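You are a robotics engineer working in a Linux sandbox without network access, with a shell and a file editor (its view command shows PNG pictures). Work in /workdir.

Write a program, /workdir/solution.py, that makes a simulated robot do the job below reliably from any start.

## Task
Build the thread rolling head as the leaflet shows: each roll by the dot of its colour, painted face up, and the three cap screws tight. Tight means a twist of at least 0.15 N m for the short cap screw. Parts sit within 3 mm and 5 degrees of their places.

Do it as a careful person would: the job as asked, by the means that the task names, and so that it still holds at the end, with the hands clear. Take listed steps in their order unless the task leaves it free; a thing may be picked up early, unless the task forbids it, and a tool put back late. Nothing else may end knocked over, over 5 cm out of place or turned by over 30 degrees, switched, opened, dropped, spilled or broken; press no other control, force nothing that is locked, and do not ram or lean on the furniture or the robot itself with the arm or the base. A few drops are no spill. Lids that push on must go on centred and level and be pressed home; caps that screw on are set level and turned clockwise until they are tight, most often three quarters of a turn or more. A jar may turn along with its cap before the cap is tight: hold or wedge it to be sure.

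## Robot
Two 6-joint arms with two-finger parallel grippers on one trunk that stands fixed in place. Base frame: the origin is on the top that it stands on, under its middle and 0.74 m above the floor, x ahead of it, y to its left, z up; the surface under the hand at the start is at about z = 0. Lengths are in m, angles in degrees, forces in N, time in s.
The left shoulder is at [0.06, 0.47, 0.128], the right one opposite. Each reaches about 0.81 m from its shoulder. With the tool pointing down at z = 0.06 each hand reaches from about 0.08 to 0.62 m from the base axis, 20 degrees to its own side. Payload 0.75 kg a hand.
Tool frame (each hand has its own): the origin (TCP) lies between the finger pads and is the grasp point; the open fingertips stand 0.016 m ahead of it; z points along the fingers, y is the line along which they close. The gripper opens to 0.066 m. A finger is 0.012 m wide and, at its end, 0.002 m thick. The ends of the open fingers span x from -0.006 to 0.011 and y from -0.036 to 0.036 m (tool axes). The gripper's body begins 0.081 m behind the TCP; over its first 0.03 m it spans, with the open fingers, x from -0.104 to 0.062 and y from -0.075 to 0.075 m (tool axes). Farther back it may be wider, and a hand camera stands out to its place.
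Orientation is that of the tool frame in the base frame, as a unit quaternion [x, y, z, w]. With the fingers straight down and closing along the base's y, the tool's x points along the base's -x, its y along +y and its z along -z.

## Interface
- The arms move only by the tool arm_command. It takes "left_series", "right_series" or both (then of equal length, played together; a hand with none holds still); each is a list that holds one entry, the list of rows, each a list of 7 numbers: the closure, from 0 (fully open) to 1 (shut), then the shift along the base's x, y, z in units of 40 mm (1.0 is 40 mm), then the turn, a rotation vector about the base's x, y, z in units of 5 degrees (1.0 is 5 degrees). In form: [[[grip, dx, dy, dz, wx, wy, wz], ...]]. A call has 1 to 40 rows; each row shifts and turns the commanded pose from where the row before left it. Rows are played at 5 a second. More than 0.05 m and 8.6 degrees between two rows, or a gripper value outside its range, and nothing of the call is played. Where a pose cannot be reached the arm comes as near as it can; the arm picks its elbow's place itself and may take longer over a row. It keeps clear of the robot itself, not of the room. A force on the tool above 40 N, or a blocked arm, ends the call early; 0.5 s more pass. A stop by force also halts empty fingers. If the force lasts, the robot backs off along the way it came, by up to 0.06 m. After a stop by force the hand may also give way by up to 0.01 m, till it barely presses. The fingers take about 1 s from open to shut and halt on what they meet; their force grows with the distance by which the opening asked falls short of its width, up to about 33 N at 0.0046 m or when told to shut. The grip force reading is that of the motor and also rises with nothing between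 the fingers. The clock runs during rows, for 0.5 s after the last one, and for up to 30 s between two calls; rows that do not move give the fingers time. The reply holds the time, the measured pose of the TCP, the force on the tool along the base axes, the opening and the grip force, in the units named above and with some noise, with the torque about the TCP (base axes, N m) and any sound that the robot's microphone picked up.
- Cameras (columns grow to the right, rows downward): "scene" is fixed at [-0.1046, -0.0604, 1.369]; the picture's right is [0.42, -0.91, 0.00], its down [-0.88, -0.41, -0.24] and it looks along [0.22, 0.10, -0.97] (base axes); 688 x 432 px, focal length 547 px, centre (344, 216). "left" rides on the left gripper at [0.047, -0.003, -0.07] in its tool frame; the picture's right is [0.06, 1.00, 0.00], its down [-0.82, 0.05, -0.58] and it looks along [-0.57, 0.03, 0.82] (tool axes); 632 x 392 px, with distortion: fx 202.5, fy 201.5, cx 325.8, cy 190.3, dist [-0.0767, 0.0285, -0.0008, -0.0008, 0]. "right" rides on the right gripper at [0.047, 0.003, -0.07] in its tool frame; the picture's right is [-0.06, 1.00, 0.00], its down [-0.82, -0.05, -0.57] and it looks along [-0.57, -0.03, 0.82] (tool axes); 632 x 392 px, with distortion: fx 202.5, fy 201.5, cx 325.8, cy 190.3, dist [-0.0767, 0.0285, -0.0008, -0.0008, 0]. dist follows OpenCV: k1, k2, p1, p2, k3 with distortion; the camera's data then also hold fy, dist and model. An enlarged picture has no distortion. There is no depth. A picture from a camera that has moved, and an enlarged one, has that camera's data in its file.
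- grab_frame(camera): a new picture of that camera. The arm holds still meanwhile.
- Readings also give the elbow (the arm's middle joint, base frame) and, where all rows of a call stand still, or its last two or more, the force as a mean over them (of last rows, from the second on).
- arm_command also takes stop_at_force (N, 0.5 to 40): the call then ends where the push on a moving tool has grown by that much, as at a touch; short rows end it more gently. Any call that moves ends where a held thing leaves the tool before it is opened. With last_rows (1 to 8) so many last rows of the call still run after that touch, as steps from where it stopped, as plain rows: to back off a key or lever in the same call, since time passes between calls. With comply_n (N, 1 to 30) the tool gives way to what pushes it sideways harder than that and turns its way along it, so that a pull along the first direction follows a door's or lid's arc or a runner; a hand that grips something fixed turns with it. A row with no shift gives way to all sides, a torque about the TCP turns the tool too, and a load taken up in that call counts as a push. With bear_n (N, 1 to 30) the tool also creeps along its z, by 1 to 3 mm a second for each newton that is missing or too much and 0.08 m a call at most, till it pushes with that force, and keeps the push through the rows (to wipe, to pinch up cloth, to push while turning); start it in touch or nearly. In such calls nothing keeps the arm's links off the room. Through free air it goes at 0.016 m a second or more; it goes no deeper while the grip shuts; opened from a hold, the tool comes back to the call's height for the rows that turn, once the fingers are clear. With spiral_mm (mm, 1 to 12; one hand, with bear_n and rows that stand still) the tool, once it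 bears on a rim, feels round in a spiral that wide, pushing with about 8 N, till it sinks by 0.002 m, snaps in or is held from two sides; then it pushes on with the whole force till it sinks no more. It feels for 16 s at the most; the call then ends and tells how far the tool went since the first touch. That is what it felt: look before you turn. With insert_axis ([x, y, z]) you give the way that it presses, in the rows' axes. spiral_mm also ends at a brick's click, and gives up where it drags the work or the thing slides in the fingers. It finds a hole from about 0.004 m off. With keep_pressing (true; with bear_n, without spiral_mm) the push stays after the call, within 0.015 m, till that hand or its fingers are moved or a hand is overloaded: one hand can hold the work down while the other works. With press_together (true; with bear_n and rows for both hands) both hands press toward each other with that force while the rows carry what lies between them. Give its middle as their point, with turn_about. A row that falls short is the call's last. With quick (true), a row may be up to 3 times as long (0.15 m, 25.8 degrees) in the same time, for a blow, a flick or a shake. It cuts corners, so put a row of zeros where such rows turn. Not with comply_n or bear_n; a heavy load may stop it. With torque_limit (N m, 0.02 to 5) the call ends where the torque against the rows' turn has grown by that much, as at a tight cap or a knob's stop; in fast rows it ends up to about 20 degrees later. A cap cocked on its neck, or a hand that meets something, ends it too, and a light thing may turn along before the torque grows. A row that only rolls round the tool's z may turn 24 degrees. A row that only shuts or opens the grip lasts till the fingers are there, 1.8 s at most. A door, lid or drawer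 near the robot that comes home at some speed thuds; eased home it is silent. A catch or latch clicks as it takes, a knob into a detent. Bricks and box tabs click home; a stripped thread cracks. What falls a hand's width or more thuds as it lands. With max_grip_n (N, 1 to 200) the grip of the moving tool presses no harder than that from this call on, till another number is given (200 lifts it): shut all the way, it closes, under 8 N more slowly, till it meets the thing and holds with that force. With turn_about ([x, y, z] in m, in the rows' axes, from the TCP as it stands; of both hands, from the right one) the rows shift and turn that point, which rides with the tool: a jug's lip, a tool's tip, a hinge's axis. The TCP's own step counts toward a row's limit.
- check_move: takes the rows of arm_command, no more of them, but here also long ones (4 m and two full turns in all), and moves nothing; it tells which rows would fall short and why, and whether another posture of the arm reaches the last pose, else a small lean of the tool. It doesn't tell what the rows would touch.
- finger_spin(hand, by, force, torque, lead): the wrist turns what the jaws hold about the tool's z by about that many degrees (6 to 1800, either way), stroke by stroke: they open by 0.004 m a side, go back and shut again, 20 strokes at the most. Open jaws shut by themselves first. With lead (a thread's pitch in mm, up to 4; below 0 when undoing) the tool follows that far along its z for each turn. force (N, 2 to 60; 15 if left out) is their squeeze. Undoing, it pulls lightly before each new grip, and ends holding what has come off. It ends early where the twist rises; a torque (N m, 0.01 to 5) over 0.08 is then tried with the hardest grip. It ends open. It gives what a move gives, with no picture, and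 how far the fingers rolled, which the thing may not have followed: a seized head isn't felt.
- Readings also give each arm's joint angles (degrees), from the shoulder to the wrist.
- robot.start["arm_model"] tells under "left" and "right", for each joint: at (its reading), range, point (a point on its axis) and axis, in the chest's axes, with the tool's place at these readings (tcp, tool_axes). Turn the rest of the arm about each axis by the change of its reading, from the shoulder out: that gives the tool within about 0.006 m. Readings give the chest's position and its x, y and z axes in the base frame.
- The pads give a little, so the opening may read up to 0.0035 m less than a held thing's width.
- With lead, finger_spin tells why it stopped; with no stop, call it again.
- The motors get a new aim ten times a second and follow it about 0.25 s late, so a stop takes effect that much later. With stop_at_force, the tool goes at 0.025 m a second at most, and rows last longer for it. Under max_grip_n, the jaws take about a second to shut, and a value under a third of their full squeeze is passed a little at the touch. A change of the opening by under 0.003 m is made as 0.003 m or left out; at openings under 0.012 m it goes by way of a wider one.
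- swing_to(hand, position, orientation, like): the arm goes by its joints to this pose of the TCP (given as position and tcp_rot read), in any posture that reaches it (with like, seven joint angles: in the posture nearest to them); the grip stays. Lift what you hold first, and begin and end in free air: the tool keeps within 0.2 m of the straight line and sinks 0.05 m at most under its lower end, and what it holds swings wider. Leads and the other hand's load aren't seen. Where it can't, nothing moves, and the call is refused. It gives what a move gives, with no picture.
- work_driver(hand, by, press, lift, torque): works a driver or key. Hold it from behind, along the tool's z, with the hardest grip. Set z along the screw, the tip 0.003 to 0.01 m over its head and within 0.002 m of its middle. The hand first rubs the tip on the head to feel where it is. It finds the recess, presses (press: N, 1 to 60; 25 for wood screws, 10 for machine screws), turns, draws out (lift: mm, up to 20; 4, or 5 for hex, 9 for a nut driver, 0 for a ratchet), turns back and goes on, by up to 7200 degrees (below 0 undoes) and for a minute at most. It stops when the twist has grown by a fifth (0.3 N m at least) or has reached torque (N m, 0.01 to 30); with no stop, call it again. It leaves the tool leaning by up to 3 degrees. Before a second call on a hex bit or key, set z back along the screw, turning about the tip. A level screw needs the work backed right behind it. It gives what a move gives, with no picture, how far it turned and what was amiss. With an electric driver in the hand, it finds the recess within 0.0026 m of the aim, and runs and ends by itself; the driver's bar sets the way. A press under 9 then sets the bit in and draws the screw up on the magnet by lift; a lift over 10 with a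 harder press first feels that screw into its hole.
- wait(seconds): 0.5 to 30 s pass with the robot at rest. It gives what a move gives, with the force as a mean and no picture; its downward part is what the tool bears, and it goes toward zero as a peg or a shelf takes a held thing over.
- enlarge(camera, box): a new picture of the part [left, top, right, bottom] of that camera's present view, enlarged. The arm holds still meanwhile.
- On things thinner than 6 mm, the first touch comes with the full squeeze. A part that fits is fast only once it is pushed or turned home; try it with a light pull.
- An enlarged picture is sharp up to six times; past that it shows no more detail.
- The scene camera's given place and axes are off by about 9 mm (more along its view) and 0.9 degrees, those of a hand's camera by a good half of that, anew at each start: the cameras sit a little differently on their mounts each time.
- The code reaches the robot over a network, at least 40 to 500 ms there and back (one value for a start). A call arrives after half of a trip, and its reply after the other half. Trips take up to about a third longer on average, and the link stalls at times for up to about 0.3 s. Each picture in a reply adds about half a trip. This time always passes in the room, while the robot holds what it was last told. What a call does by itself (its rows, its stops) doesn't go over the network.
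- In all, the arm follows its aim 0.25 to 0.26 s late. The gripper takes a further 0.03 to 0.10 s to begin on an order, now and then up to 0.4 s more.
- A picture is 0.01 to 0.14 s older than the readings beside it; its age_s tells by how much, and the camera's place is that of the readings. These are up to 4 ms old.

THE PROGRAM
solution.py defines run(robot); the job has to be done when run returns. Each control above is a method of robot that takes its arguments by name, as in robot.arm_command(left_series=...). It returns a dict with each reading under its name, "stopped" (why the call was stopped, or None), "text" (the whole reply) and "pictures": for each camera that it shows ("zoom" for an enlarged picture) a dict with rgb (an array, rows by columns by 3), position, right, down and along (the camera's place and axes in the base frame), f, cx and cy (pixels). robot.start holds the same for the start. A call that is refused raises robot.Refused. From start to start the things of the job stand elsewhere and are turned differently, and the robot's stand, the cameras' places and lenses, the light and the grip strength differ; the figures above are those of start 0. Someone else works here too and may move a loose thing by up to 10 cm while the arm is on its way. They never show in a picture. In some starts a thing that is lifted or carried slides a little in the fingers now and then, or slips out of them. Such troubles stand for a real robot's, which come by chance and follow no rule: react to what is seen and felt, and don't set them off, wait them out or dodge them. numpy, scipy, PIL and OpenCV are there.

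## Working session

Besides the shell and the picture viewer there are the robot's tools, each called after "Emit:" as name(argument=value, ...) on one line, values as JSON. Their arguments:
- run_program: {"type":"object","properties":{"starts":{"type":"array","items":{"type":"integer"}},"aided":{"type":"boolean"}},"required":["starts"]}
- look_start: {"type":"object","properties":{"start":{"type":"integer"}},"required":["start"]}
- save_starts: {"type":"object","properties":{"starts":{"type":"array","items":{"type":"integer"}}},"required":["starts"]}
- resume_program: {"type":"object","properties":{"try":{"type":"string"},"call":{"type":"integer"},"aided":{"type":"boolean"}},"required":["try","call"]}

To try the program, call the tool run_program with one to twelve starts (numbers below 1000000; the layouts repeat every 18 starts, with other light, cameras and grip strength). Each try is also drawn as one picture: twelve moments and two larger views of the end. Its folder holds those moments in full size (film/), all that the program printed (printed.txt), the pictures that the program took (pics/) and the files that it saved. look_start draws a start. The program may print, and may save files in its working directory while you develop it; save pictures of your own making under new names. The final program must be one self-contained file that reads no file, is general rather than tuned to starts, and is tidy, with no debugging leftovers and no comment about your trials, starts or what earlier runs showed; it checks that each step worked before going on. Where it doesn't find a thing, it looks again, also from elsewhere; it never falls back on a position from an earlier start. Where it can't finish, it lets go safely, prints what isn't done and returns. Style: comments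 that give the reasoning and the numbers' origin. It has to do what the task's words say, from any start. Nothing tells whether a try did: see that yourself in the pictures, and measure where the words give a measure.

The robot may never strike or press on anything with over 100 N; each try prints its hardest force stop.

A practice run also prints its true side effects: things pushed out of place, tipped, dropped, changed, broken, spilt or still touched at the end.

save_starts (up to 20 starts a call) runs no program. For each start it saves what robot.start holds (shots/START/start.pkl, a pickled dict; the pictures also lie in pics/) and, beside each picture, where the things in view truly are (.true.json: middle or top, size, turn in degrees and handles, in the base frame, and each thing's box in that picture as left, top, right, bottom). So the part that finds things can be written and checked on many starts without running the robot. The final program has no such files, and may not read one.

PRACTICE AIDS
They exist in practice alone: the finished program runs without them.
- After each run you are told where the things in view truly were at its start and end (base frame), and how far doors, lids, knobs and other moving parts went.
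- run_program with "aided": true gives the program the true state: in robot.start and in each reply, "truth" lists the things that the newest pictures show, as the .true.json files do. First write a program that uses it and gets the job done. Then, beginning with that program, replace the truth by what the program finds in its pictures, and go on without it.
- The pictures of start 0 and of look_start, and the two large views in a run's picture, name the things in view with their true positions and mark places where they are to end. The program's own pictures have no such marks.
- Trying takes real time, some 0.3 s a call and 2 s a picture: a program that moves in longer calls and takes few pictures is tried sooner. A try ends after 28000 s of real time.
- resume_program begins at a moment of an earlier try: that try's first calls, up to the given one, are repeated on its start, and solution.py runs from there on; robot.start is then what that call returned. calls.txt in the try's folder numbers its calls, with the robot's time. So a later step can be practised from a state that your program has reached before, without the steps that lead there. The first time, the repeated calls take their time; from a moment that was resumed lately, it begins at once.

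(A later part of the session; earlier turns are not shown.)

```bash
cd /workdir; cat src/p8_*.py src/p8r*.py
```

```text
# ---------------------------------------------------------------- taking and placing parts

# How far a thing may stray from where it is expected: along, then about x, y and z.
STANDING = (5 * MM, 5 * MM, 1 * MM, 1 * DEG, 1 * DEG, 10 * DEG)
HEAD = (5 * MM, 5 * MM, 1.5 * MM, 0.2 * DEG, 0.2 * DEG, 5 * DEG)
IN_HAND = (1.5 * MM, 0.2 * MM, 1 * MM, 0.3 * DEG, 1.5 * DEG, 1.5 * DEG)     # the jaws fix its y
PLAY = (2 * MM, 2 * MM, 0.3 * MM, 0.2 * DEG, 0.2 * DEG, 3 * DEG)            # the plate on its spindles
ON_HEAD = (1 * MM, 1 * MM, 4 * MM, 1.5 * DEG, 1.5 * DEG, 3 * DEG)
COCKED = (1 * MM, 1 * MM, 4 * MM, 8 * DEG, 8 * DEG, 3 * DEG)
# The share of its outline that a part on the head must show. A roll's grey flank is lost there.
SEATED_SUPPORT = {SPINDLE: 0.55, RING: 0.7, PLATE: 0.55, SCREW: 0.65, **dict.fromkeys(ROLLS, 0.4)}

# Heights above its seat at which a part can catch on its way down: the hole's rim, the spindle's
# top and shoulder, or the plate's top and the post's.
SPINDLE_TOP = BODY_TOP - JOURNAL + SPINDLE_LENGTH
CATCHES = {SPINDLE: [JOURNAL], RING: [SPINDLE_TOP - BODY_TOP, SPINDLE_TOP - JOURNAL - BODY_TOP],
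           PLATE: [SPINDLE_TOP - POST_TOP], SCREW: [SHANK, SHANK - PLATE_TOP]}
CATCHES.update({roll: [height - RING_HEIGHT for height in CATCHES[RING]] for roll in ROLLS})
OVER_HEAD = 0.125       # fingertips at this height are clear of the finished head


class Handling(Looking):
    """Takes parts and leaves them, with a look before and after each move."""

    def __init__(self, robot):
        super().__init__(robot)
        self.handled = set()    # the kinds of parts that the fingers have been at
        self.doubtful = []      # keys of parts that count as on the head, but have to be seen there

    def look_at(self, arm, thing):
        """A close look at a loose part; returns it as it truly lies."""
        shot = arm.shoot_at(thing.corners, 12 * MM)
        solids = self.bench.solids_near(thing)
        fits = [fit(shot, thing.shape, thing.pose, STANDING, 3 * MM, search, solids) for search in (0, 10 * MM)]
        self.robot.say('  look', thing.shape.name, np.ravel([(f.support * 100, f.seen * 100) for f in fits]).astype(int), (fits[0].centre - thing.centre) / MM, angle_between(fits[0].pose.axis, thing.pose.axis) / DEG)  #DBG
        if thing.shape is SPINDLE and thing.centre[2] < 10 * MM:
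            fits = find_lying_spindles(shot, solids, np.arctan2(*thing.pose.axis[1::-1]))
            self.robot.say('  lying', [(f.centre - thing.centre) / MM for f in fits])  #DBG
        for seen in best_of(fits, 0.6, 0.25):
            self.bench.swap(thing, seen)
            return seen
        arm.shunned.append(arm.q)       # it may only be hard to see from here
        raise Trouble(f"the {thing.shape.name} is not where it was")

    def picture_of_head(self, arm):
        return arm.shoot_at(self.bench.head.pose(rim(50 * MM, 50 * MM)), 8 * MM)

    def look_at_head(self, shot, sigma=HEAD):
        """Bring the head's pose up to date from a picture, if that shows enough of it, and the
        plate's pose on it."""
        bench, head = self.bench, self.bench.head
        seen, there = fit(shot, head.shape, head.pose, sigma, 2.5 * MM), True
        if seen.seen > 0.08:
            if seen.support < 0.7:
                seen = fit(shot, head.shape, head.pose, HEAD, 2.5 * MM, 10 * MM)
            self.robot.say('  head', seen.support, seen.seen, (seen.pose.p - head.pose.p) / MM, rotvec(seen.pose.R @ head.pose.R.T) / DEG)  #DBG
            # A flat view can wash out most of its edges; a few will do if they are where they were.
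            there = seen.support >= (0.3 if length(seen.centre - head.centre) < 2.5 * MM else 0.6)
            if there:
                bench.head = Thing(head.shape, levelled(seen.pose, POST_TOP * MM))
        # The plate hides most of the body, but it vouches for it if it is seen in its place.
        if not (THE_PLATE in bench.mounted and self.finds_seated(shot, THE_PLATE, PLAY) or there):
            raise Trouble("the head is not where it was")

    def finds_seated(self, shot, key, sigma=ON_HEAD):
        """Whether a picture shows a part that is counted as on the head truly in its place: within
        the task's 3 mm and 5 degrees. The plate's play and a screw's height are noted."""
        bench, shape, head = self.bench, key[0], self.bench.head.pose
        others = BODY.solids + [solid for k, part in bench.mounted.items() if k != key for solid in part.solids]
        # A screw may stand cocked till its thread has caught; the fingers right it as they turn it.
        loose = shape is SCREW and bench.height(key) > THREAD / 2
        seen = fit(shot, shape, head * bench.mounted[key].pose, COCKED if loose else sigma, 3 * MM,
                   solids=[solid.at(head) for solid in others])
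        found = head.inverse() * seen.pose
        off = found(shape.middle) - seat(*key)(shape.middle)
        self.robot.say('  seated' if sigma is ON_HEAD else '  play', shape.name, key[1], seen.support, seen.seen, off / MM, rotvec(found.R) / DEG)  #DBG
        if (seen.support < SEATED_SUPPORT[shape] or seen.seen < 0.1
                or angle_between(found.axis, EZ) > (25 if loose else 5) * DEG or length(off[:2]) > (4 if loose else 3) * MM
                or not -3 * MM < off[2] < (THREAD + 6 * MM if shape is SCREW else 3 * MM)):
            return False
        if shape is PLATE:
            bench.mount(key, flat(*levelled(found, PLATE_TOP * MM).p[:2], POST_TOP * MM, found.yaw))
        elif shape is SCREW and abs(off[2] - bench.height(key)) > 3.5 * MM:     # else its turns tell more
            bench.mount(key, seat(*key).shifted(off[2] * EZ))
        return True

    def confirm(self, first=()):
        """Look at the doubtful parts on the head, from several sides if need be, and strike off
        those that are not seen there; returns whether all were. first are pictures at hand."""
        for shot in itertools.chain(first, self.close_ups(self.bench.head.pose(50 * MM * EZ), 60 * MM)):
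            self.look_at_head(shot)
            self.doubtful = [key for key in self.doubtful if not self.finds_seated(shot, key)]
            if not self.doubtful:
                return True
        while self.doubtful:
            self.bench.mount(self.doubtful.pop())
        return False

    def inspect(self, arm, key):
        """From the hand's place over a part on the head, check that the part is seated."""
        self.doubtful = [key]
        self.go(arm, arm.pose.shifted((OVER_HEAD - arm.pose(PINCH)[2]) * EZ))
        if not self.confirm([self.picture_of_head(arm)]):
            raise Trouble(f"the {key[0].name} is not seated on the head")

    def look_at_load(self, arm):
        """Bring the load's pose in the hand up to date, as it may have slid; returns whether the
        picture told it."""
        held = arm.held
        arm.feel_load()
        if not arm.held:
            raise Trouble(f"the {held.shape.name} has slipped out of the fingers")
        shot = arm.shoot_at(arm.pose(held.pose(held.shape.corners)), 6 * MM)
        seen = fit(shot, held.shape, shot.tool * held.pose, IN_HAND, 2 * MM, in_hand=True)
        if seen.support < 0.8:
            loose = np.multiply(IN_HAND, (3, 1, 4, 1, 4, 2))
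            slid = fit(shot, held.shape, shot.tool * held.pose, loose, 4 * MM, 9 * MM, in_hand=True)
            slid = fit(shot, held.shape, slid.pose, IN_HAND, 2 * MM, in_hand=True)
            self.robot.say('  slid?', seen.support, slid.support, (slid.pose.p - seen.pose.p) @ shot.tool.R / MM)  #DBG
            seen = slid if slid.support > seen.support + 0.05 else seen
        new = shot.tool.inverse() * seen.pose
        self.robot.say('  load', seen.support, seen.seen, 'grip', (new(held.shape.grip) - held.pose(held.shape.grip)) / MM, 'foot', (new.p - held.pose.p) / MM, rotvec(new.R @ held.pose.R.T) / DEG)  #DBG
        if seen.support >= 0.5:
            arm.held = Thing(held.shape, new)
        return seen.support >= 0.5

    def take(self, arm, thing, hold):
        """Take up a loose part; hold is the tool's pose in the part's frame. Returns False if a
        close look shows that there is no room for that."""
        shape = thing.shape
        self.go(arm, (thing.pose * hold).shifted(RISE * EZ))
        thing = self.look_at(arm, thing)
        grasp = thing.pose * hold
        if self.bench.room(grasp.p[None], grasp.R[None], hand_points(shape.width + TO_TAKE))[0] < -1.5 * MM:
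            return False
        self.handled.add(shape)
        self.come_down(arm, grasp, shape.width + TO_TAKE)
        arm.set_opening(0)
        self.robot.say('  shut', arm.opening / MM, arm.reply[arm.name + '_finger_force'], (grasp.inverse() * arm.pose).p / MM)  #DBG
        if not shape.width - SQUEEZE < arm.opening < shape.width + 1.5 * MM:
            self.let_go(arm, shape)
            raise Trouble(f"the fingers missed the {shape.name}")
        # The jaws have centred it between them and set it parallel to their faces.
        pose = arm.pose.inverse() * thing.pose
        R = about(EX, np.arctan(pose.axis[1] / pose.axis[2]) if abs(pose.axis[2]) > 0.3 else 0) @ pose.R
        arm.held = Thing(shape, Pose(pose(shape.grip) * (1, 0, 1) - R @ shape.grip, R))
        self.bench.swap(thing)
        arm.ease_to(arm.pose.shifted(30 * MM * EZ), step=8 * MM, touching=True)
        return True

    def come_down(self, arm, grasp, opening):
        """From above a pose, lower the fingers to it, only that wide open."""
        arm.set_opening(opening)
        above = grasp.shifted(18 * MM * EZ)         # the fingertips are still clear of any part
        arm.ease_to(above, PINCH, 15 * MM)
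        arm.trim(above, PINCH, 1.2 * MM)
        arm.ease_to(grasp.shifted(6 * MM * EZ), PINCH, 8 * MM)
        arm.settle(grasp, PINCH, 2.5 * MM, 2.5 * MM)
        self.robot.say('    down', arm.off_by(grasp, PINCH) / MM, arm.q / DEG)  #DBG

    def let_go(self, arm, shape, up=35 * MM, wider=TO_LET_GO):
        """Open a little and draw the fingers straight up."""
        arm.held = None
        arm.set_opening(shape.width + wider)
        arm.ease_to(arm.pose.shifted(up * EZ), PINCH, 10 * MM, touching=True)

    def lower(self, arm, pose, height):
        """Lower the load gently to that height over a pose; returns how far from it it stays."""
        hold, foot = arm.held.pose.inverse(), arm.held.pose.p
        arm.ease_to(pose.shifted(height * EZ) * hold, foot, 4 * MM, touching=True)
        self.robot.say('  lower to', height / MM, arm.off_by(pose * hold, foot) / MM, arm.force, arm.opening / MM)  #DBG
        return arm.off_by(pose * hold, foot)

    def lead_in(self, arm, key, local):
        """From above the head, lead the load down to a pose in the body's frame; returns how far
        short of it the load stops."""
        bench, shape = self.bench, key[0]
        catches, rest = np.multiply(CATCHES[shape], MM), THREAD * (shape is SCREW)

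        def target(catch):
            """A screw has to find the hole of the plate first, which has some play on the body."""
            if shape is SCREW and catch == catches[0]:
                hole = bench.mounted[THE_PLATE].pose(np.r_[POSTS[key[1]], 0] * MM)
                return bench.head.pose * local.shifted((hole - local.p) * (1, 1, 0))
            return bench.head.pose * local

        def tool(height):
            return target(catches[0]).shifted((catches[0] + height) * EZ) * arm.held.pose.inverse()

        arm.ease_to(tool(14 * MM), arm.held.pose.p)
        self.look_at_head(self.picture_of_head(arm), np.multiply(HEAD, 0.1))
        arm.ease_to(tool(6 * MM), arm.held.pose.p, 5 * MM)
        arm.trim(tool(6 * MM), arm.held.pose.p, 0.5 * MM)
        for catch in catches:
            if length(target(catch).p - target(catches[0]).p) > 1 * MM:     # push the plate into line
                self.lower(arm, target(catch), catch + 3 * MM)
            depth = min(6 * MM, catch - rest + 2 * MM)
            if self.lower(arm, target(catch), catch - depth)[2] > catch - 2 * MM and catch - depth > rest:
                return catch - rest
        off = self.lower(arm, target(0), rest - 3 * MM)
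        return max(off[2] - rest, length(off[:2]))

    def way_on(self, arm, key):
        """How the load is best put on: the cost, its seated pose in the body's frame, and the
        tool's pose above that."""
        bench, shape, hold = self.bench, key[0], arm.held.pose.inverse()
        cost, pose = placing(bench, arm, shape, hold, bench.head.pose * unscrewed(key), graze=2 * MM)
        pose = pose.shifted(-THREAD * (shape is SCREW) * EZ)
        return cost, bench.head.pose.inverse() * pose, pose.shifted((CATCHES[shape][0] + 35) * MM * EZ) * hold

    def put_on(self, arm, key):
        """Put the load on the head, let go and check that it is seated."""
        bench, shape = self.bench, key[0]
        # An arm may be 3 mm off its readings, so what stops a little short time after time is home.
        for allowed in np.array([2.5, 3.5, 4.5, 5.5]) * MM:
            self.go(arm, vantage(bench, arm, self.way_on(arm, key)[2]))
            if not self.look_at_load(arm):
                raise Trouble(f"the {shape.name} is not in the fingers as it was taken")
            self.look_at_head(self.picture_of_head(arm))
            cost, local, above = self.way_on(arm, key)
            if cost == np.inf:
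                raise Trouble(f"the {shape.name} cannot be put on as it is held")
            self.go(arm, above)
            if self.lead_in(arm, key, local) < allowed:
                bench.mount(key, unscrewed(key))
                self.doubtful = [key]
                self.let_go(arm, shape, max(CATCHES[shape][0], 25) * MM)
                return self.inspect(arm, key)
            self.robot.say('CAUGHT', shape.name)  #DBG
            arm.ease_to(arm.pose.shifted((above.p[2] - arm.pose.p[2]) * EZ), step=6 * MM, touching=True)
        raise Trouble(f"the {shape.name} catches on its way down")

    def set_down(self, arm, target):
        """Leave the load on the bench at a target."""
        shape = arm.held.shape
        cost, pose = placing(self.bench, arm, shape, arm.held.pose.inverse(), target, graze=2 * MM)
        if cost == np.inf:
            raise Trouble(f"the {shape.name} cannot be set down as it is held")
        self.go(arm, pose.shifted(30 * MM * EZ) * arm.held.pose.inverse())
        self.look_at_load(arm)
        arm.ease_to(pose.shifted(6 * MM * EZ) * arm.held.pose.inverse(), arm.held.pose.p)
        self.lower(arm, pose, -2 * MM)
        centre = arm.pose(arm.held.centre)
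        self.bench.things.append(Thing(shape, pose.shifted((centre - pose(shape.middle)) * (1, 1, 0))))
        self.let_go(arm, shape, wider=(3 if shape is SPINDLE else 1) * TO_LET_GO)   # a touch would topple it

    def put_aside(self, arm):
        """Set the load down at a free place nearby, upright or lying, as the hold allows. If the
        fingertips reach past it, it is let go that much higher."""
        shape, hold = arm.held.shape, arm.held.pose.inverse()
        spots = sorted(self.bench.free_places(shape), key=lambda spot: length(spot - arm.pose.p))[:60:4]
        self.robot.say('put aside', shape.name)  #DBG
        for up in (0, 4 * MM, 8 * MM):
            poses = [pose.shifted(up * EZ) for spot in spots for pose in upright_at(shape, spot) + lying_at(shape, spot)]
            cost = [placing(self.bench, arm, shape, hold, pose, graze=2 * MM)[0] for pose in poses]
            if min(cost, default=np.inf) < np.inf:
                return self.set_down(arm, poses[np.argmin(cost)])
        raise Trouble(f"there is no place for the {shape.name}")


# ---------------------------------------------------------------- putting things right

class Recovering(Handling):
    """Gets clear after a trouble, and finds out anew where everything is."""

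    def back_off(self, arm):
        """Open fingers that hold nothing loose, and lift the hand slowly out of the work."""
        arm.read(self.robot.wait(seconds=1))
        arm.feel_load()
        if not arm.held and arm.opening > 2 * MM:
            arm.set_opening(arm.opening + TO_LET_GO)
        for up in np.arange(OVER_HEAD - arm.pose(PINCH)[2], 0, -10 * MM):
            if arm.reaches(arm.pose.shifted(up * EZ)):
                return arm.ease_to(arm.pose.shifted(up * EZ), step=8 * MM, touching=True)

    def get_clear(self, and_park=False):
        """Bring both hands out of the work and empty them, as far as that can be done."""
        for arm in self.arms:
            for action in (self.back_off, self.put_aside) + (self.park,) * and_park:
                try:
                    if arm.held or action != self.put_aside:
                        action(arm)
                except (Trouble, self.robot.Refused) as trouble:
                    print(f"Trouble: {trouble}")
                    self.robot.say('TROUBLE in get_clear', trouble)  #DBG

    def take_stock(self):
        """Find the head and all the parts, from more places as long as something is missing."""
        bench = self.bench
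        shots = self.survey()
        if self.handled:
            self.review_head()
        self.look_for_fallen(shots)
        for ledge in bench.ledges():
            if self.fallen():
                self.look_on(ledge)
        more = self.closer_pictures()
        while bench.missing() and (pictures := next(more, None)) is not None:
            shots += pictures
            self.take_in(pictures if bench.all_of(LEAFLET) else shots)
            self.look_for_fallen(pictures)
            self.robot.say('closer: missing', [s.name for s in bench.missing()])  #DBG

    def fallen(self):
        """The kinds of parts of which one is missing that may have slipped out of a hand."""
        return [shape for shape in self.bench.missing() if shape in self.handled]

    def look_for_fallen(self, shots):
        """Search pictures for dropped parts on the bench."""
        bench = self.bench
        for shape in self.fallen():
            found = [thing for shot in shots for thing in find_fallen(shot, shape, bench.solids())]
            if found:
                bench.note(max(found, key=lambda thing: thing.quality))
                self.robot.say('fallen', shape.name, len(found), bench.things[-1].centre / MM, bench.things[-1].pose.axis, bench.things[-1].support)  #DBG

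    def look_on(self, ledge):
        """Look closely round a block or the head for dropped parts, and on top of it. There are
        many edges there, so two pictures have to agree."""
        bench, found = self.bench, []
        self.robot.tag = 'ledge'  #DBG
        for shot in self.close_ups(ledge.mean(0), 90 * MM, count=4):
            self.take_in([shot])
            self.look_for_fallen([shot])
            for thing in [thing for shape in self.fallen() for thing in find_perched(shot, shape, ledge, bench.solids())]:
                if any(length(thing.centre - t.centre) < 3 * MM and thing.pose.axis @ t.pose.axis > 0.9 for t in found):
                    bench.note(thing)
                    self.robot.say('perched', thing.shape.name, thing.centre / MM, thing.pose.axis)  #DBG
                found.append(thing)
            if not self.fallen():
                return

    def push_free(self, shape):
        """Push a part that the fingers cannot take where it lies; returns whether there was a way."""
        options = [(cost, arm, thing, start, shift) for arm in self.arms for thing in self.bench.all_of(shape)
                   for cost, start, shift in pushes(self.bench, arm, thing) if cost < np.inf]
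        if not options:
            return False
        _, arm, thing, start, shift = min(options, key=lambda option: option[0])
        self.robot.tag = 'push'; self.robot.say('push', shape.name, arm.name, _, thing.centre / MM, shift / MM, start.axis)  #DBG
        self.go(arm, start.shifted(RISE * EZ))
        start = start.shifted((self.look_at(arm, thing).centre - thing.centre) * (1, 1, 0))
        self.handled.add(shape)
        self.come_down(arm, start, FORK)
        arm.ease_to(start.shifted(shift), PINCH, 4 * MM, touching=True)
        arm.ease_to(start.shifted(0.9 * shift + 30 * MM * EZ), PINCH, touching=True)
        return True

    def review_head(self):
        """If the parts of the present step do not add up, see which of them sit on the head: one
        may have dropped into its place, or have been drawn out of it again."""
        bench = self.bench
        keys = bench.step()
        if any(bench.count(shape) != PARTS.count(shape) for shape, _ in keys):
            for key in keys:
                if key not in bench.mounted:
                    bench.mount(key, unscrewed(key))
            self.doubtful = list(dict.fromkeys(self.doubtful + keys))
        if self.doubtful:
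            self.confirm()
```

```bash
cd /workdir; cat src/p8t*.py src/p9*.py; cat m_job.py m_drop.py
```

```text
# ---------------------------------------------------------------- turning screws

PITCH = 1.25 * MM               # of an M8 thread
TURNING_GRIP = 27.5 * MM * EZ   # on a screw; the fingertips then stay 4.5 mm clear of the plate
NEARLY_HOME = 0.6 * MM          # a screw's height is reckoned from its turns, to about half of this
TIGHT = 0.15                    # N m, from the task
NOTCH = 6 * DEG                 # on its seat a screw's twist grows by about 0.08 N m in this much


class Turning:
    """Fingers that turn a screw by the wrist's last joint; a roll is a reading of that joint. They
    start open round its head, with the tool at the pose upright."""

    def __init__(self, bench, arm, key, upright):
        self.bench, self.arm, self.key, self.upright = bench, arm, key, upright
        self.first, self.last = arm.roll_room()
        self.roll = self.middle = arm.solve(upright.p, upright.R)[5]
        self.depth = 0.0        # how much lower than TURNING_GRIP the fingers hold

    def stance(self, roll, height):
        """The hand turns about its pinch, or else the head would work out of the fingers."""
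        R = self.upright.R @ about(EZ, roll - self.middle)
        return Pose((self.bench.head.pose * seat(*self.key))(TURNING_GRIP + height * EZ) - R @ PINCH, R)

    def grip(self, roll, deep=False):
        """Take a new grip at that roll. A deep one is safe from slipping off the head, but may
        miss its flats and give little twist."""
        arm = self.arm
        pose = self.stance(roll, self.bench.height(self.key) - deep * MM)
        arm.set_opening(SCREW.width + TO_TAKE)
        if abs(roll - self.roll) > 5 * NOTCH:       # open fingers that swing round would brush the boss
            arm.ease_to(arm.pose.shifted(12 * MM * EZ), PINCH, 8 * MM)
            arm.roll_to(roll)
            arm.ease_to(pose.shifted(9 * MM * EZ), PINCH)
            arm.trim(pose, PINCH, 1.2 * MM)
        else:
            arm.roll_to(roll)
        arm.settle(pose, PINCH, (2.5 if deep else 1.3) * MM, 1.8 * MM)
        arm.set_opening(0)
        if not SCREW.width - SQUEEZE < arm.opening < SCREW.width + 1.5 * MM:
            raise Trouble("the fingers missed the screw")
        # From here the hand must not rise, or it would lift a screw that has not yet caught.
        self.roll, self.depth = roll, 2 * deep * MM - min(arm.off_by(pose, PINCH)[2], 0)

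    def turn_by(self, angle, pause=0):
        """Turn the screw, following its thread down."""
        height = self.bench.height(self.key)
        angles = np.linspace(0, angle, int(angle / (8 * DEG)) + 2)[1:]
        heights = np.maximum(height - angles / (2 * np.pi) * PITCH, 0)
        path = self.arm.through([self.stance(self.roll + a, h - self.depth) for a, h in zip(angles, heights)])
        self.bench.mount(self.key, seat(*self.key).shifted(heights[-1] * EZ))
        self.roll += angle
        self.arm.play(path, touching=True, pause=pause)

    def run_down(self):
        """Turn the screw in long strokes till it is nearly home."""
        while (angle := (self.bench.height(self.key) - NEARLY_HOME) / PITCH * 2 * np.pi) > NOTCH:
            self.grip(self.first, deep=True)
            self.turn_by(min(angle, self.last - self.first))
            self.arm.robot.say('  stroke', self.bench.height(self.key) / MM, self.arm.opening / MM, self.arm.torque[2] * 100, self.arm.off_by(self.stance(self.roll, self.bench.height(self.key)), PINCH) / MM)  #DBG

    def pull(self):
        """Turn on notch by notch till the head resists so much that it prises the fingers apart or
        aside; going on from there would throw it out of them. Returns the most twist felt, as a
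        list of one, or an empty list if the wrist comes to its end first."""
        arm = self.arm
        least, twist, start = arm.opening, 0.0, arm.pose(PINCH)
        felt = []  #DBG
        while self.roll + NOTCH < self.last:
            self.turn_by(NOTCH, pause=2)
            least, twist = min(least, arm.opening), max(twist, arm.torque[2])
            felt.append(round(arm.torque[2] * 100))  #DBG
            if arm.opening > least + 0.55 * MM or length((arm.pose(PINCH) - start)[:2]) > 2.5 * MM:
                arm.robot.say('  pull', len(felt), felt[-6:], (arm.opening - least) / MM, (arm.pose(PINCH) - start) / MM, arm.reply[arm.name + '_finger_force'], [(round(t['centre'][2] * 1e3), t['yaw']) for t in arm.robot.truth or [] if 'cap screw' in t['name'] and length(np.array(t['centre'][:2]) - arm.pose.p[:2]) < .02])  #DBG
                return [twist]
        return []

    def draw_tight(self):
        """Pull till the twist has surely passed the mark. Its reading scatters by 0.03 N m, and a
        weak grip gives little more than is asked for; but each pull draws the screw a little
        tighter. So the less they pass the mark by, the more pulls are made."""
        twists = []
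        for _ in range(14):
            # A new grip three notches back meets the head as it did before the twist rose, and
            # so does one half a turn farther back.
            back = max(self.roll - 3 * NOTCH, self.first)
            self.grip(back if back < self.last - 10 * NOTCH else back - np.pi)
            twists += self.pull()
            if len(twists) > 1 and sum(max(twist - TIGHT, 0) for twist in twists) > 0.25:
                return
        if not twists or np.median(twists) < TIGHT:
            raise Trouble("the screw does not get tight")


# ---------------------------------------------------------------- the job

MOST_TROUBLES = 8               # in a row, with no part added and no screw tightened


class Job(Recovering):
    """Builds the head step by step."""

    def __init__(self, robot):
        super().__init__(robot)
        self.trail = []         # where the body stood before each time that it was slid
        self.tight = set()      # the keys of the tight screws
        self.tried = []         # a screw's key for each time that it was begun

    def choose(self, keys):
        """The easiest way to bring some loose part straight to one of these seats."""
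        options = []
        for arm in self.arms:
            for thing in self.bench.choices(keys[0][0]):
                ways = grasps(self.bench, arm, thing)
                for key in keys:
                    cost, hold = transfer(self.bench, arm, thing, self.bench.head.pose * unscrewed(key), ways)
                    options.append((cost + (arm in self.parked), arm, thing, hold))
        if not options:
            raise Trouble(f"no {keys[0][0].name} is to be seen")
        return min(options, key=lambda option: option[0])

    def hand_over(self, keys, to_beat):
        """Set a part down where, and so that, an arm can take it to one of these seats at less
        than that cost; returns whether there was such a way."""
        bench, shape, best = self.bench, keys[0][0], (np.inf,)

        def onward(thing, pose):
            cost = min(transfer(bench, arm, Thing(shape, pose), bench.head.pose * unscrewed(keys[0]))[0] for arm in self.arms)
            if thing.pose.axis[2] < -0.5 and lying(pose):       # half way up is a gain in itself
                return min(cost, 30)
            return cost if cost < to_beat - 3 else np.inf

        for thing in bench.choices(shape):
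            ways = {arm: grasps(bench, arm, thing) for arm in self.arms}
            for spot in bench.free_places(shape, thing)[:90:6]:
                for pose in upright_at(shape, spot) * (shape is not SCREW) + lying_at(shape, spot):
                    cost, hold, arm = min((transfer(bench, arm, thing, pose, ways[arm]) + (arm,) for arm in self.arms),
                                          key=lambda option: option[0])
                    if cost < best[0]:
                        best = min(best, (cost + onward(thing, pose), arm, thing, hold, pose), key=lambda option: option[0])
                if best[0] < 16:
                    break
            if best[0] < np.inf:
                cost, arm, thing, hold, pose = best
                self.robot.say('hand over', shape.name, arm.name, cost, thing.centre / MM, pose.p / MM, pose.axis)  #DBG
                if self.take(arm, thing, hold):
                    self.set_down(arm, pose)
                return True
        return False

    def fetch(self, keys):
        """Take up a part for one of these seats, or move it to where that is easier."""
        self.robot.tag = keys[0][0].name; self.robot.checkpoint(self, globals())  #DBG
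        cost, arm, thing, hold = self.choose(keys)
        if cost > 25 and self.hand_over(keys, cost):
            return
        if cost == np.inf:
            pushed = self.push_free(thing.shape)
            raise Trouble(f"the {thing.shape.name} " + ("had to be pushed free" if pushed else "cannot be brought to the head"))
        self.robot.say('fetch', thing.shape.name, arm.name, cost, thing.centre / MM, 'lean', angle_between((thing.pose * hold).axis, -EZ) / DEG)  #DBG
        self.take(arm, thing, hold)

    def deliver(self, arm, keys):
        """Put the load on at the easiest of these seats, or aside if its hold suits none."""
        self.robot.tag = arm.held.shape.name  #DBG
        cost, key = min(((self.way_on(arm, key)[0], key) for key in keys if key[0] is arm.held.shape),
                        key=lambda option: option[0], default=(np.inf, None))
        self.robot.say('deliver', arm.held.shape.name, key and key[1], cost, 'lean', angle_between(arm.held.pose.axis, -EZ) / DEG)  #DBG
        if cost == np.inf:
            self.put_aside(arm)
        else:
            self.put_on(arm, key)

    def spin_pose(self, place):
        """The cost, the arm and the tool's pose with which a screw's head at a place is turned.
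        The tool stands on the screw's axis, and leans only as far as the arm's reach demands."""
        way, lean = (x.ravel() for x in np.meshgrid(np.arange(12) * 30 * DEG, np.array([0, 2, 4, 6, 9]) * DEG))
        options = []
        for arm in self.arms:
            R = turn(heading(way) * lean[:, None]) @ pointing(np.arctan2(*(place - arm.shoulder)[1::-1]))
            p = place - PINCH[2] * R[..., 2]
            q = arm.solve(p, R, SPARE)
            cost = (lean / (3 * DEG))**2 + (np.maximum(65 * DEG - q[:, 2], 0) / (12 * DEG))**2 + (arm is self.right)
            cost += sum(12 * np.exp(-(length((q - bad)[:, :5]) / (5 * DEG))**2) for bad in arm.shunned)
            options += [(c, arm, Pose(*pose)) for c, *pose in zip(cost, p, R) if not np.isnan(c)]
        return min(options, key=lambda option: option[0], default=(np.inf, None, None))

    def tighten(self, key):
        """Turn a screw in with the fingers till it is tight."""
        bench = self.bench
        self.robot.tag = 'tighten'; self.robot.checkpoint(self, globals())  #DBG
        self.tried.append(key)

        def stance():
            _, arm, pose = self.spin_pose((bench.head.pose * bench.mounted[key].pose)(TURNING_GRIP))
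            if not arm:
                raise Trouble("no arm reaches the screw upright")
            self.go(arm, pose.shifted(30 * MM * EZ))
            return arm, pose

        self.inspect(stance()[0], key)
        arm, upright = stance()
        self.robot.say('tighten', key[1], arm.name, angle_between(upright.axis, -EZ) / DEG, 'height', bench.height(key) / MM)  #DBG
        self.come_down(arm, upright, SCREW.width + TO_TAKE)
        turning = Turning(bench, arm, key, upright)
        turning.run_down()
        turning.draw_tight()
        self.let_go(arm, SCREW, 20 * MM)
        arm.roll_to(0)
        self.inspect(arm, key)
        if bench.height(key) > 2 * MM:
            raise Trouble("the screw is stuck above its seat")
        self.tight.add(key)

    def draw_out(self):
        """Slide the bare body outward if a post stands too near the trunk to be reached upright.
        The shut fingers pull it by its bore, so it does not turn. It is meant to end within 40 mm
        of where it was found; returns whether it was moved."""
        bench, arm = self.bench, self.left
        origin = (self.trail + [bench.head.pose.p])[0]

        def cost(shift):
            return sum(self.spin_pose(bench.head.pose(np.r_[post, POST_TOP + 20] * MM) + shift)[0] for post in POSTS)

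        def free(shift):
            edge = np.vstack([bench.head.pose(rim(62 * MM, 2 * MM, count=48)) + share * shift for share in (0.5, 1)])
            return min(solid.gap(edge).min() for thing in bench.things for solid in thing.obstacles) > 0

        # A short pull is lost in the arm's give, so a further one has to be worth more.
        if len(self.trail) > 2 or cost(0) < (8 if self.trail else 4):
            return False
        goals = [origin + far * heading(way) for far in np.array([15, 25, 35, 40]) * MM for way in np.arange(-5, 6) * 15 * DEG]
        shifts = [(goal - bench.head.pose.p) * (1, 1, 0) for goal in goals]
        shift = min(filter(free, shifts), key=lambda s: min(cost(s), 99) + length(s) / (50 * MM), default=0 * EZ)
        bore = (BODY_TOP - 4) * MM * EZ
        R = pointing(*(x.ravel() for x in np.meshgrid(SPINS, np.array([0, 8, 16, -8, -16]) * DEG)))
        p, hand = bench.head.pose(bore) - R @ PINCH, hand_points(0)
        ways = costs(bench, arm, p + 12 * MM * EZ, R, hand) + costs(bench, arm, p + shift, R, hand, bench.head)
        self.robot.tag = 'draw'; self.robot.checkpoint(self, globals()); self.robot.say('draw out', shift / MM, cost(0), cost(shift), ways.min())  #DBG
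        if not cost(shift) < cost(0) - 1 or length(shift) > 50 * MM or ways.min() == np.inf:
            return False
        R = R[np.argmin(ways)]
        self.go(arm, Pose(bench.head.pose(bore) - R @ PINCH + 75 * MM * EZ, R))
        self.look_at_head(self.picture_of_head(arm))
        start = Pose(bench.head.pose(bore) - R @ PINCH, R)
        self.come_down(arm, start, 0)
        self.trail.append(bench.head.pose.p)
        # The soft arm trails its aim by some 15 mm under the body's friction; that is added on.
        play = 5 * MM * unit(shift)         # of the fingers in the bore
        end, lead = start.shifted(shift + play), np.zeros(3)
        for _ in range(4):
            arm.ease_to(end.shifted(lead), PINCH, 4 * MM, touching=True)
            lag = -arm.off_by(end, PINCH)
            self.robot.say('  pulled', lag / MM, arm.force)  #DBG
            if length(lag) < 3 * MM:
                break
            lead = np.clip(lead + 0.8 * lag, -22 * MM, 22 * MM)
        moved = (arm.pose(PINCH) - start(PINCH) - play) * (1, 1, 0)
        bench.head = Thing(bench.head.shape, bench.head.pose.shifted(moved))
        arm.ease_to(start.shifted(moved + 5 * MM * EZ), PINCH, touching=True)
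        arm.ease_to(start.shifted(moved + 75 * MM * EZ), PINCH, 15 * MM)
        arm.set_opening(FULL_OPENING)
        self.look_at_head(self.picture_of_head(arm))
        return True

    def undone(self):
        """What is still to do, in words."""
        return ([f"{shape.name} {i + 1} is not on" for keys in STEPS for shape, i in keys if (shape, i) not in self.bench.mounted]
                + [f"screw {key[1] + 1} is not tight" for key in STEPS[-1] if key not in self.tight])

    def advance(self):
        """Do the next thing. All three screws go in before any is tightened, as the plate has play."""
        self.tight &= set(self.bench.mounted)
        keys, loaded = self.bench.open_seats(), [arm for arm in self.arms if arm.held]
        if loaded:
            self.deliver(loaded[0], keys)
        elif not self.handled and self.draw_out():
            pass
        elif keys:
            self.fetch(keys)
        else:
            self.tighten(min((key for key in STEPS[-1] if key not in self.tight), key=self.tried.count))

    def build(self):
        """Work through the steps. After a trouble: get clear, take stock and go on from there."""
        troubles, fewest, lost = 0, len(self.undone()), True
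        for _ in range(150):
            try:
                if lost:
                    if troubles:
                        self.get_clear()
                    self.take_stock()
                    lost = False
                if not self.undone():
                    break
                self.advance()
            except (Trouble, self.robot.Refused) as trouble:
                print(f"Trouble: {trouble}")
                self.robot.say('TROUBLE', trouble); self.robot.checkpoint(self, globals())  #DBG
                troubles, lost = troubles + 1, True
                if troubles > MOST_TROUBLES:
                    break
            if len(self.undone()) < fewest:
                troubles, fewest = 0, len(self.undone())
        self.get_clear(and_park=True)
        print("Not done: " + "; ".join(self.undone()) if self.undone() else "The head is built and its screws are tight.")


def run(robot):
    Job(robot).build()


MOST_TROUBLES = 4
class Dropper(Job):
    def __init__(self, robot):
        super().__init__(robot)
        self.rng = r = np.random.default_rng(int(abs(sum(robot.start['left_joint angles']) + sum(robot.start['right_joint angles'])) * 10) + SEED)
        self.todo = [list(x) for x in PLANS][r.integers(len(PLANS))]
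        self.last = self.todo[-1]
        robot.say('plan', self.todo)

    def undone(self):
        u = super().undone()
        return u if self.todo or any(self.last in x and 'not on' in x for x in u) else []

    def deliver(self, arm, keys):
        shape, r, b = arm.held.shape, self.rng, self.bench
        kind = shape.name.split()[-1]
        if kind not in self.todo or self.__dict__.get('wait') == len(b.mounted) and kind != 'plate':
            return super().deliver(arm, keys)
        self.todo.remove(kind); self.wait = len(b.mounted)
        for _ in range(200):
            where = r.choice(['block', 'rim', 'head'], p=[.4, .25, .35])
            if where == 'block':
                k = b.blocks()[r.integers(len(b.blocks()))]; c = k.pose((r.uniform(-.06, .04), r.uniform(-.02, .02) * (2 if shape is PLATE else 1), 0))
            else:
                c = b.head.pose(heading(r.uniform(0, 7)) * (r.uniform(.06, .08) if where == 'rim' else r.uniform(.02, .052)))
            pose = arm.pose; R = about(EZ, r.uniform(-.6, .6)) @ pose.R
            p = c - R @ arm.held.centre; p[2] = 0
            hand = hand_points(arm.opening, arm.held); zs = np.arange(.02, .2, .005)
            ok = b.room(p + np.outer(zs, EZ), np.array([R] * len(zs)), hand) > .014
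            if not ok.any(): continue
            goal = Pose(p + (zs[np.argmax(ok)] + r.uniform(0, .025)) * EZ, R)
            if not np.isnan(arm.solve(goal.p, goal.R, SPARE)[0]) and not np.isnan(arm.solve(goal.p + .06 * EZ, goal.R, SPARE)[0]): break
        self.go(arm, goal); arm.play([], pause=3)
        arm.closure = 1 - (shape.width + .008) / FULL_OPENING
        arm.play(arm.line(goal.shifted(heading(r.uniform(0, 7)) * .012), .003), pause=2)
        arm.set_opening(0)
        self.robot.say('DROP', shape.name, where, arm.pose(PINCH) / MM, [(t['centre'], t['tilt']) for t in self.robot.truth or [] if kind in t['name'] and 'block' not in t['name'] and 'body' not in t['name'] and length(np.array(t['centre'][:2]) - arm.pose.p[:2]) < .09])
        arm.feel_load()
        raise Trouble('dropped')


SEED = 0
PLANS = [['spindle'] * 3 + ['ring'] * 3, ['spindle'] * 3 + ['ring'] * 3, ['roll'] * 2 + ['plate'] * 2, ['plate'] + ['screw'] * 3, ['screw'] * 3]
def run(robot):
    Dropper(robot).build()
```

```bash
cd /workdir; cat dr.sh; ls runs | tail -14; for s in 72 75 76 77 78; do echo "== $s"; bash dr.sh runs/028_start$s | cut -c1-230 | head -24; done
```

```text
for r in "$@"; do echo ${r:9}; grep -E "DROP|TROUBLE [^d]|\] (fallen|perched|push|hand over) " $r/say.txt | sed -E 's/ [0-9]+s\]/]/; s/TROUBLE the/T/; s/ +/ /g' | cut -c1-150 | awk '{k=$2" "$3" "$4" "$5; if(k!=p && k!=q)print; q=p; p=k}' | head -${N:-11}; done
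027_start70
027_start71
028_start72
028_start73
028_start74
028_start75
028_start76
028_start77
028_start78
028_start79
028_start80
028_start81
028_start82
028_start83
== 72
start72
[71] DROP spindle rim [245.9 94.4 100.3] [([0.237, 0.084, 0.007], 90)]
[108] fallen spindle 6 [232.2 79. 7. ] [0.8 0.5 0. ] 1.0
[146] DROP spindle head [302.8 26.1 139.9] [([0.237, 0.084, 0.007], 90), ([0.288, 0.062, 0.052], 0), ([0.299, 0.043, 0.065], 0)]
[182] fallen spindle 6 [232.5 79.2 7. ] [0.8 0.6 0. ] 1.0
[186] perched spindle [293.2 38.7 64.7] [0. 0. 1.]
[212] hand over spindle left 27.83 [232.5 79.2 7. ] [178.4 1.6 7. ] [ 0.7 -0.7 0. ]
[239] T fingers missed the spindle
[279] fallen spindle 4 [162.4 57.8 7. ] [ 0.5 -0.8 0. ] 1.0
[292] DROP spindle block [ 425.3 -111.3 126.2] [([0.514, -0.107, 0.007], 90)]
[420] fallen spindle 2 [ 159.2 -553.6 7. ] [1. 0.2 0. ] 1.0
[422] T spindle is not where it was
== 75
start75
[83] DROP spindle rim [139.1 208.2 111.4] [([0.127, 0.202, 0.007], 90)]
[120] fallen spindle 2 [116.5 197.8 7. ] [0.7 0.7 0. ] 1.0
[154] DROP spindle head [206.3 195.5 137. ] [([0.206, 0.187, 0.052], 0), ([0.222, 0.199, 0.041], 90), ([0.127, 0.202, 0.007], 90)]
[289] T spindle cannot be brought to the head
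[326] fallen spindle 2 [116.9 198.1 7. ] [0.7 0.7 0. ] 1.0
[460] fallen spindle 2 [116.8 197.9 7. ] [0.7 0.7 0. ] 1.0
[594] fallen spindle 2 [116.6 197.8 7. ] [0.7 0.7 0. ] 1.0
== 76
start76
[71] DROP spindle head [198.3 96.7 138.2] [([0.225, 0.09, 0.041], 90)]
[246] DROP spindle block [468.2 123.5 94.4] [([0.486, 0.125, 0.053], 0)]
[283] fallen spindle 3 [490.9 108.3 30.5] [0. 0. 1.] 0.73
[295] perched spindle [477.7 118. 53.5] [0. 0. 1.]
[331] T spindle is not where it was
[467] TROUBLE no spindle is to be seen
== 77
start77
[100] DROP spindle head [190.2 60.5 127.6] []
[136] fallen spindle 3 [181.3 -60. 7. ] [0.4 0.9 0. ] 1.0
[170] DROP spindle rim [245. 158.7 95. ] [([0.242, 0.174, 0.007], 90), ([0.225, 0.099, 0.052], 0)]
[207] fallen spindle 7 [243.6 171.3 7. ] [0.3 0.9 0. ] 1.0
[209] fallen spindle 1 [178.6 -60.4 7. ] [0.4 0.9 0. ] 1.0
[209] hand over spindle left 12.84 [243.6 171.3 7. ] [400. 40. -0.] [0. 0. 1.]
[278] DROP spindle head [184.4 99.7 115.6] [([0.182, 0.107, 0.041], 90), ([0.191, 0.064, 0.052], 0), ([0.225, 0.099, 0.052], 0)]
[410] fallen spindle 1 [ 534.7 -457.6 7. ] [ 0.2 -1. 0. ] 1.0
[410] hand over spindle right 12.17 [ 534.7 -457.6 7. ] [400. 40. -0.] [0. 0. 1.]
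[412] T spindle is not where it was
[545] fallen spindle 1 [ 535.1 -455.4 7. ] [ 0.2 -1. 0. ] 1.0
== 78
start78
[71] DROP spindle rim [373.6 42.4 112.1] [([0.356, 0.034, 0.031], 0)]
[104] T spindle is not where it was
[169] DROP spindle head [286.2 106.6 128.8] [([0.309, 0.086, 0.052], 0)]
[205] fallen spindle 4 [189.3 104.4 7. ] [0.5 0.9 0. ] 1.0
[207] fallen spindle 1 [349.3 0.6 7. ] [0.1 1. 0. ] 1.0
[234] hand over spindle left 25.62 [349.3 0.6 7. ] [398.4 98.4 7. ] [0.7 0.7 0. ]
[236] T spindle is not where it was
[275] fallen spindle 1 [349.3 1.4 7. ] [0.1 1. 0. ] 1.0
[275] hand over spindle right 26.16 [349.3 1.4 7. ] [ 200. -210.5 7. ] [0. 1. 0.]
[278] T spindle is not where it was
[353] fallen spindle 1 [404.1 30.4 7. ] [ 1. -0.2 0. ] 1.0
```

```bash
cd /workdir; cat dev.py viz.py off2.py t6.py sub.py pv.py
```

```text
"""development helpers: logging wrapper and loaders"""
import numpy as np, pickle, time, glob, cv2
class Log:
    def __init__(s,robot):
        s.r=robot; s.start=robot.start; s.Refused=robot.Refused; s.log=[('start',{},s.strip(robot.start),None)]; s.tag=None; s.notes=[]; s.now=0; s.last=None; s.out=open('say.txt','w'); s.truth=robot.start.get('truth')
    def strip(s,r):
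        o={k:v for k,v in r.items() if k!='pictures'}
        o['pictures']={c:{k:v for k,v in p.items() if k!='rgb'} for c,p in r.get('pictures',{}).items()}
        return o
    def note(s,*a,**k): s.notes.append((len(s.log)-1,a,pickle.loads(pickle.dumps(plain(k)))))
    def say(s,*a):
        with np.printoptions(precision=1,suppress=True,linewidth=200): print(f'[{len(s.log)-1} {s.now:.0f}s]',*[(round(float(x),2) if isinstance(x,(float,np.floating)) else x) for x in a],flush=True,file=s.out)
    def shot(s,sh): s.flush(); s.last=(len(s.log)-1,sh)
    def flush(s):
        if s.last: s.notes.append((s.last[0],('fits',),dict(fits=[(p.astype('f4'),g.astype('f2')) for p,g in s.last[1].fits[-8:]],held=plain(s.last[1].held and (s.last[1].held.shape.name,s.last[1].held.pose)))))
    def __getattr__(s,n):
        f=getattr(s.r,n)
        def g(**kw):
            t=time.time(); r=f(**kw); o=s.strip(r); o['real']=time.time()-t; s.now=r.get('time_s',s.now); s.truth=r.get('truth',s.truth)
            s.log.append((n,kw,o,s.tag))
            if len(s.log)%50==0: s.save()
            return r
        return g
    def save(s): pickle.dump((s.log,s.notes),open('log.pkl','wb'))
def plain(x):
    if isinstance(x,dict): return {k:plain(v) for k,v in x.items()}
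    if isinstance(x,(list,tuple)): return [plain(v) for v in x]
    if type(x).__name__=='Pose': return ('Pose',x.p,x.R)
    return x
def load(run,rgb=True):
    lg,notes=pickle.load(open(run+'/log.pkl','rb')); fs=[f for f in glob.glob(run+'/pics/*.png') if not f.split('/')[-1].startswith('000')]
    fs.sort(key=lambda f:int(f.split('/')[-1].split('_')[0]))
    out=[]; k=0; last=lg[0][2]
    for i,(n,kw,r,tag) in enumerate(lg):
        if 'left_position' in r: last=r
        if i and r['pictures']:
            p=dict(list(r['pictures'].values())[0]); p['file']=fs[k]; k+=1
            if rgb: p['rgb']=cv2.imread(p['file'])[:,:,::-1].copy()
            p['cam']=kw['camera']; p['read']=last; p['tag']=tag; p['truth']=r.get('truth'); p['i']=i; out.append(p)
    return lg,notes,out
class Fake:
    def __init__(s,lg): s.start=lg[0][2]
    def note(s,*a,**k): pass
    def shot(s,sh): pass
    def say(s,*a):
        with np.printoptions(precision=1,suppress=True,linewidth=200): print(*a)

def _named(G):
    o={('cls',k):v for k,v in G.items() if isinstance(v,type) and k in('Pose','Solid','Arm','Shape','Thing','Bench','Job','Handling','Looking','Recovering')}
    for k,v in G.items():
        for x in (v if isinstance(v,list) else [v]):
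            if type(x).__name__=='Shape' and k.isupper(): o['shape',x.name]=x
    return o
def dump_job(job,G,path):
    ids={id(v):k for k,v in _named(G).items()}; ids[id(job.robot)]=('robot',)
    class P(pickle.Pickler):
        def persistent_id(s,o): return ids.get(id(o))
    lens=[a.lens for a in job.arms]; rep=[a.reply for a in job.arms]
    for a in job.arms: a.lens={k:v for k,v in a.lens.items() if k!='rgb'}; a.reply={k:v for k,v in a.reply.items() if k!='pictures'}
    P(open(path,'wb')).dump(job.__dict__)
def load_job(robot,G,path,cls='Job'):
    N=_named(G); N[('robot',)]=robot
    class U(pickle.Unpickler):
        def persistent_load(s,k): return N[k]
    job=object.__new__(G[cls]); job.__dict__.update(U(open(path,'rb')).load()); return job
def _ck(s,job,G): dump_job(job,G,f'{s.dir}ck_{len(s.log)-1+s.base}.pkl')
Log.checkpoint=_ck; Log.dir=''; Log.base=0; Fake.checkpoint=lambda *a:None
class Replay:
    "returns the logged replies"
    class Refused(Exception): pass
    def __init__(s,run):
        s.lg,_,ps=load(run); s.start=s.lg[0][2]; s.k=0; s.ps={p['i']:p for p in ps}
    def __getattr__(s,n):
        def g(**kw):
            s.k+=1
            if s.k>=len(s.lg): raise EOFError
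            m,k2,r,_=s.lg[s.k]
            if m!=n: raise EOFError(f'call {s.k}: {n} but logged {m}')
            r=dict(r)
            if s.k in s.ps: r['pictures']={'zoom':s.ps[s.k]}
            return r
        return g
from lib import *; from dev import *
def shots(run,pick=lambda p:True,cal=None):
    lg,notes,ps=load(run); A={h:Arm(Fake(lg),h) for h in ('left','right')}; out=[]
    C=pickle.load(open('v/cals.pkl','rb')).get(run,{})
    for i,a,k in notes:
        if a[0]=='cal' and 'base' in k: C[a[1]]=k
    for h,k in (C.items() if cal!=False else ()): a=A[h]; a.offset=k['offset']; a.mount=Pose(*k['mount'][1:]); a.base=Pose(*k['base'][1:]); a.calibrated=True
    for p in ps:
        if p['cam'] not in A or not pick(p): continue
        a=A[p['cam']]; a.read(p['read']); s=Shot(p,a); s.p=p; out.append(s)
    return lg,notes,A,out
def draw(s,gamma=.8):
    im=(255*(s.rgb[:,:,::-1]/255)**gamma).astype('u1').copy()
    for px,g in getattr(s,'fits',[]):
        for (x,y),k in zip(px,g): cv2.circle(im,(int(x*8+.5),int(y*8+.5)),7,(0,255,255) if k>.5 else (0,0,255),-1,cv2.LINE_AA,3)
    return im
def wire(im,s,solid,col=(255,255,0)):
    if ((solid.corners-s.camera.p)@s.camera.axis).min()<.005: return
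    cv2.polylines(im,[cv2.convexHull(s.project(solid.corners).astype('i4'))],True,col,1,cv2.LINE_AA)
def sheet(ims,out,cols=3,scale=.7,labels=None):
    ims=[cv2.resize(i,(int(632*scale),int(392*scale)),interpolation=cv2.INTER_AREA) for i in ims]
    for k,i in enumerate(ims):
        if labels: cv2.putText(i,str(labels[k]),(3,13),0,.45,(255,255,255),1,cv2.LINE_AA)
    while len(ims)%cols: ims.append(0*ims[0])
    cv2.imwrite(out,np.vstack([np.hstack(ims[j:j+cols]) for j in range(0,len(ims),cols)]))
def truths(lg):
    T={}
    for n,kw,r,tag in lg[::-1]:
        for t in r.get('truth') or []: T[(t['name'],tuple(np.round(np.array(t['centre'])*200).tolist()))]=t
    o={}
    for (n,_),t in T.items(): o.setdefault(n,[]).append(t)
    return o

def rect(s,pose,z,half,ppm=4,grid=5):
    n=int(2*half*ppm); g=(np.arange(n)+.5)/ppm-half; X,Y=np.meshgrid(g,-g)
    px=s.project(pose(np.dstack([X,Y,0*X+z])*MM)).astype('f4'); im=cv2.remap(draw0(s),px[...,0],px[...,1],cv2.INTER_CUBIC); o=im.copy()
    for v in np.arange(-(half//grid)*grid,half,grid):
        k=int((v+half)*ppm); c=(0,0,255) if v==0 else (255,255,0) if v%(2*grid)==0 else (128,128,0); cv2.line(o,(k,0),(k,n),c,1); cv2.line(o,(0,k),(n,k),c,1)
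    return cv2.addWeighted(im,.7,o,.3,0)
def draw0(s,gamma=.7): return (255*(s.rgb[:,:,::-1]/255)**gamma).astype('u1')
"""offline: planning calls on checkpoints"""
from lib import *; import lib, dev, pickle, time
def ck(run,n):
    lg,_=pickle.load(open(run+'/log.pkl','rb'))
    J=dev.load_job(dev.Fake(lg),vars(lib),f'{run}/ck_{n}.pkl')
    for k,v in dict(doubtful=[],begun=True,origin=None,tight=set()).items(): J.__dict__.setdefault(k,v)
    return J
if __name__=='__main__':
    for n in (53,138,245,265,307):
        J=ck('runs/017_start6',n); keys=J.bench.open_seats(); t=time.time()
        cost,arm,thing,hold=J.choose(keys); print(keys[0][0].name,cost,arm.name,time.time()-t)
        if cost>25:
            J.take=lambda *a:None; J.set_down=lambda *a:None; print(J.hand_over(keys,cost),time.time()-t); continue
        arm.held=Thing(thing.shape,hold.inverse()); arm.opening=thing.shape.width; c,l,ab=J.way_on(arm,keys[0]); v=vantage(J.bench,arm,ab); print(c,(v.p-ab.p)/MM,time.time()-t)
        J.set_down=lambda a,p:print('aside',p.p,p.axis); J.put_aside(arm); print(time.time()-t)
        J.gets_to=lambda a,p:print(a.name,(p*a.mount).p-J.bench.head.pose.p); arm.held=None; list(J.close_ups(J.bench.head.pose(.05*EZ),.06)); print(time.time()-t)
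# offline: take_in on logged sweeps, and perched search on logged head pictures
from viz import *; from off2 import ck
run='runs/024_start38'; J=ck(run,485); J.bench.forget(); t=time.time()
lg,notes,A,S=shots(run,lambda p:443<p['i']<474)
J.take_in(S); print([(t.shape.name,(t.centre/MM).round(),t.pose.axis.round(2)) for t in J.bench.things],time.time()-t)
for run,n,a,b,sh in (('runs/024_start37',224,92,222,SPINDLE),('runs/024_start40',713,557,640,SCREW)):
    J=ck(run,n); L=list(J.bench.ledges()); print([len(l) for l in L],list(k[0].name for k in J.bench.mounted))
    lg,notes,A,S=shots(run,lambda p:a<p['i']<b and p['f']>450)
    J.bench.forget()
    for s in S:
        if s.sees(L[0]).mean()>.8:
            t=time.time(); print(s.p['i'],end=' '); find_perched(s,sh,L[0],J.bench.solids()); print('    ',round(time.time()-t,1))
def sub(f,*pairs):
    s=open(f).read()
    for a,b in pairs:
        assert s.count(a)==1,(f,a,s.count(a)); s=s.replace(a,b)
    open(f,'w').write(s)
def cut(f,a,b,new):
    s=open(f).read(); i=s.index(a); j=s.index(b,i) if b else len(s); open(f,'w').write(s[:i]+new+s[j:])
# pv.py RUN out idx... : the program's pictures at these call numbers with the fits drawn
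import sys; from viz import *
run=sys.argv[1]; idx=[int(x) for x in sys.argv[3:]]
lg,notes,ps=load(run,False); F={i:k for i,a,k in notes if a[0]=='fits'}; ims=[]; L=[]
for i in idx:
    p=min(ps,key=lambda p:abs(p['i']-i)); im=(255*(cv2.imread(p['file'])/255)**.7).astype('u1')
    for px,g in F.get(p['i'],{}).get('fits',[]):
        for (x,y),k in zip(px,g): cv2.circle(im,(int(x*8+.5),int(y*8+.5)),8,(0,255,255) if k>.5 else (0,0,255),-1,cv2.LINE_AA,3)
    ims.append(im); L.append(p['i'])
sheet(ims,sys.argv[2],cols=2 if len(ims)<=4 else 3,scale=.9 if len(ims)<=4 else .66,labels=L)
```

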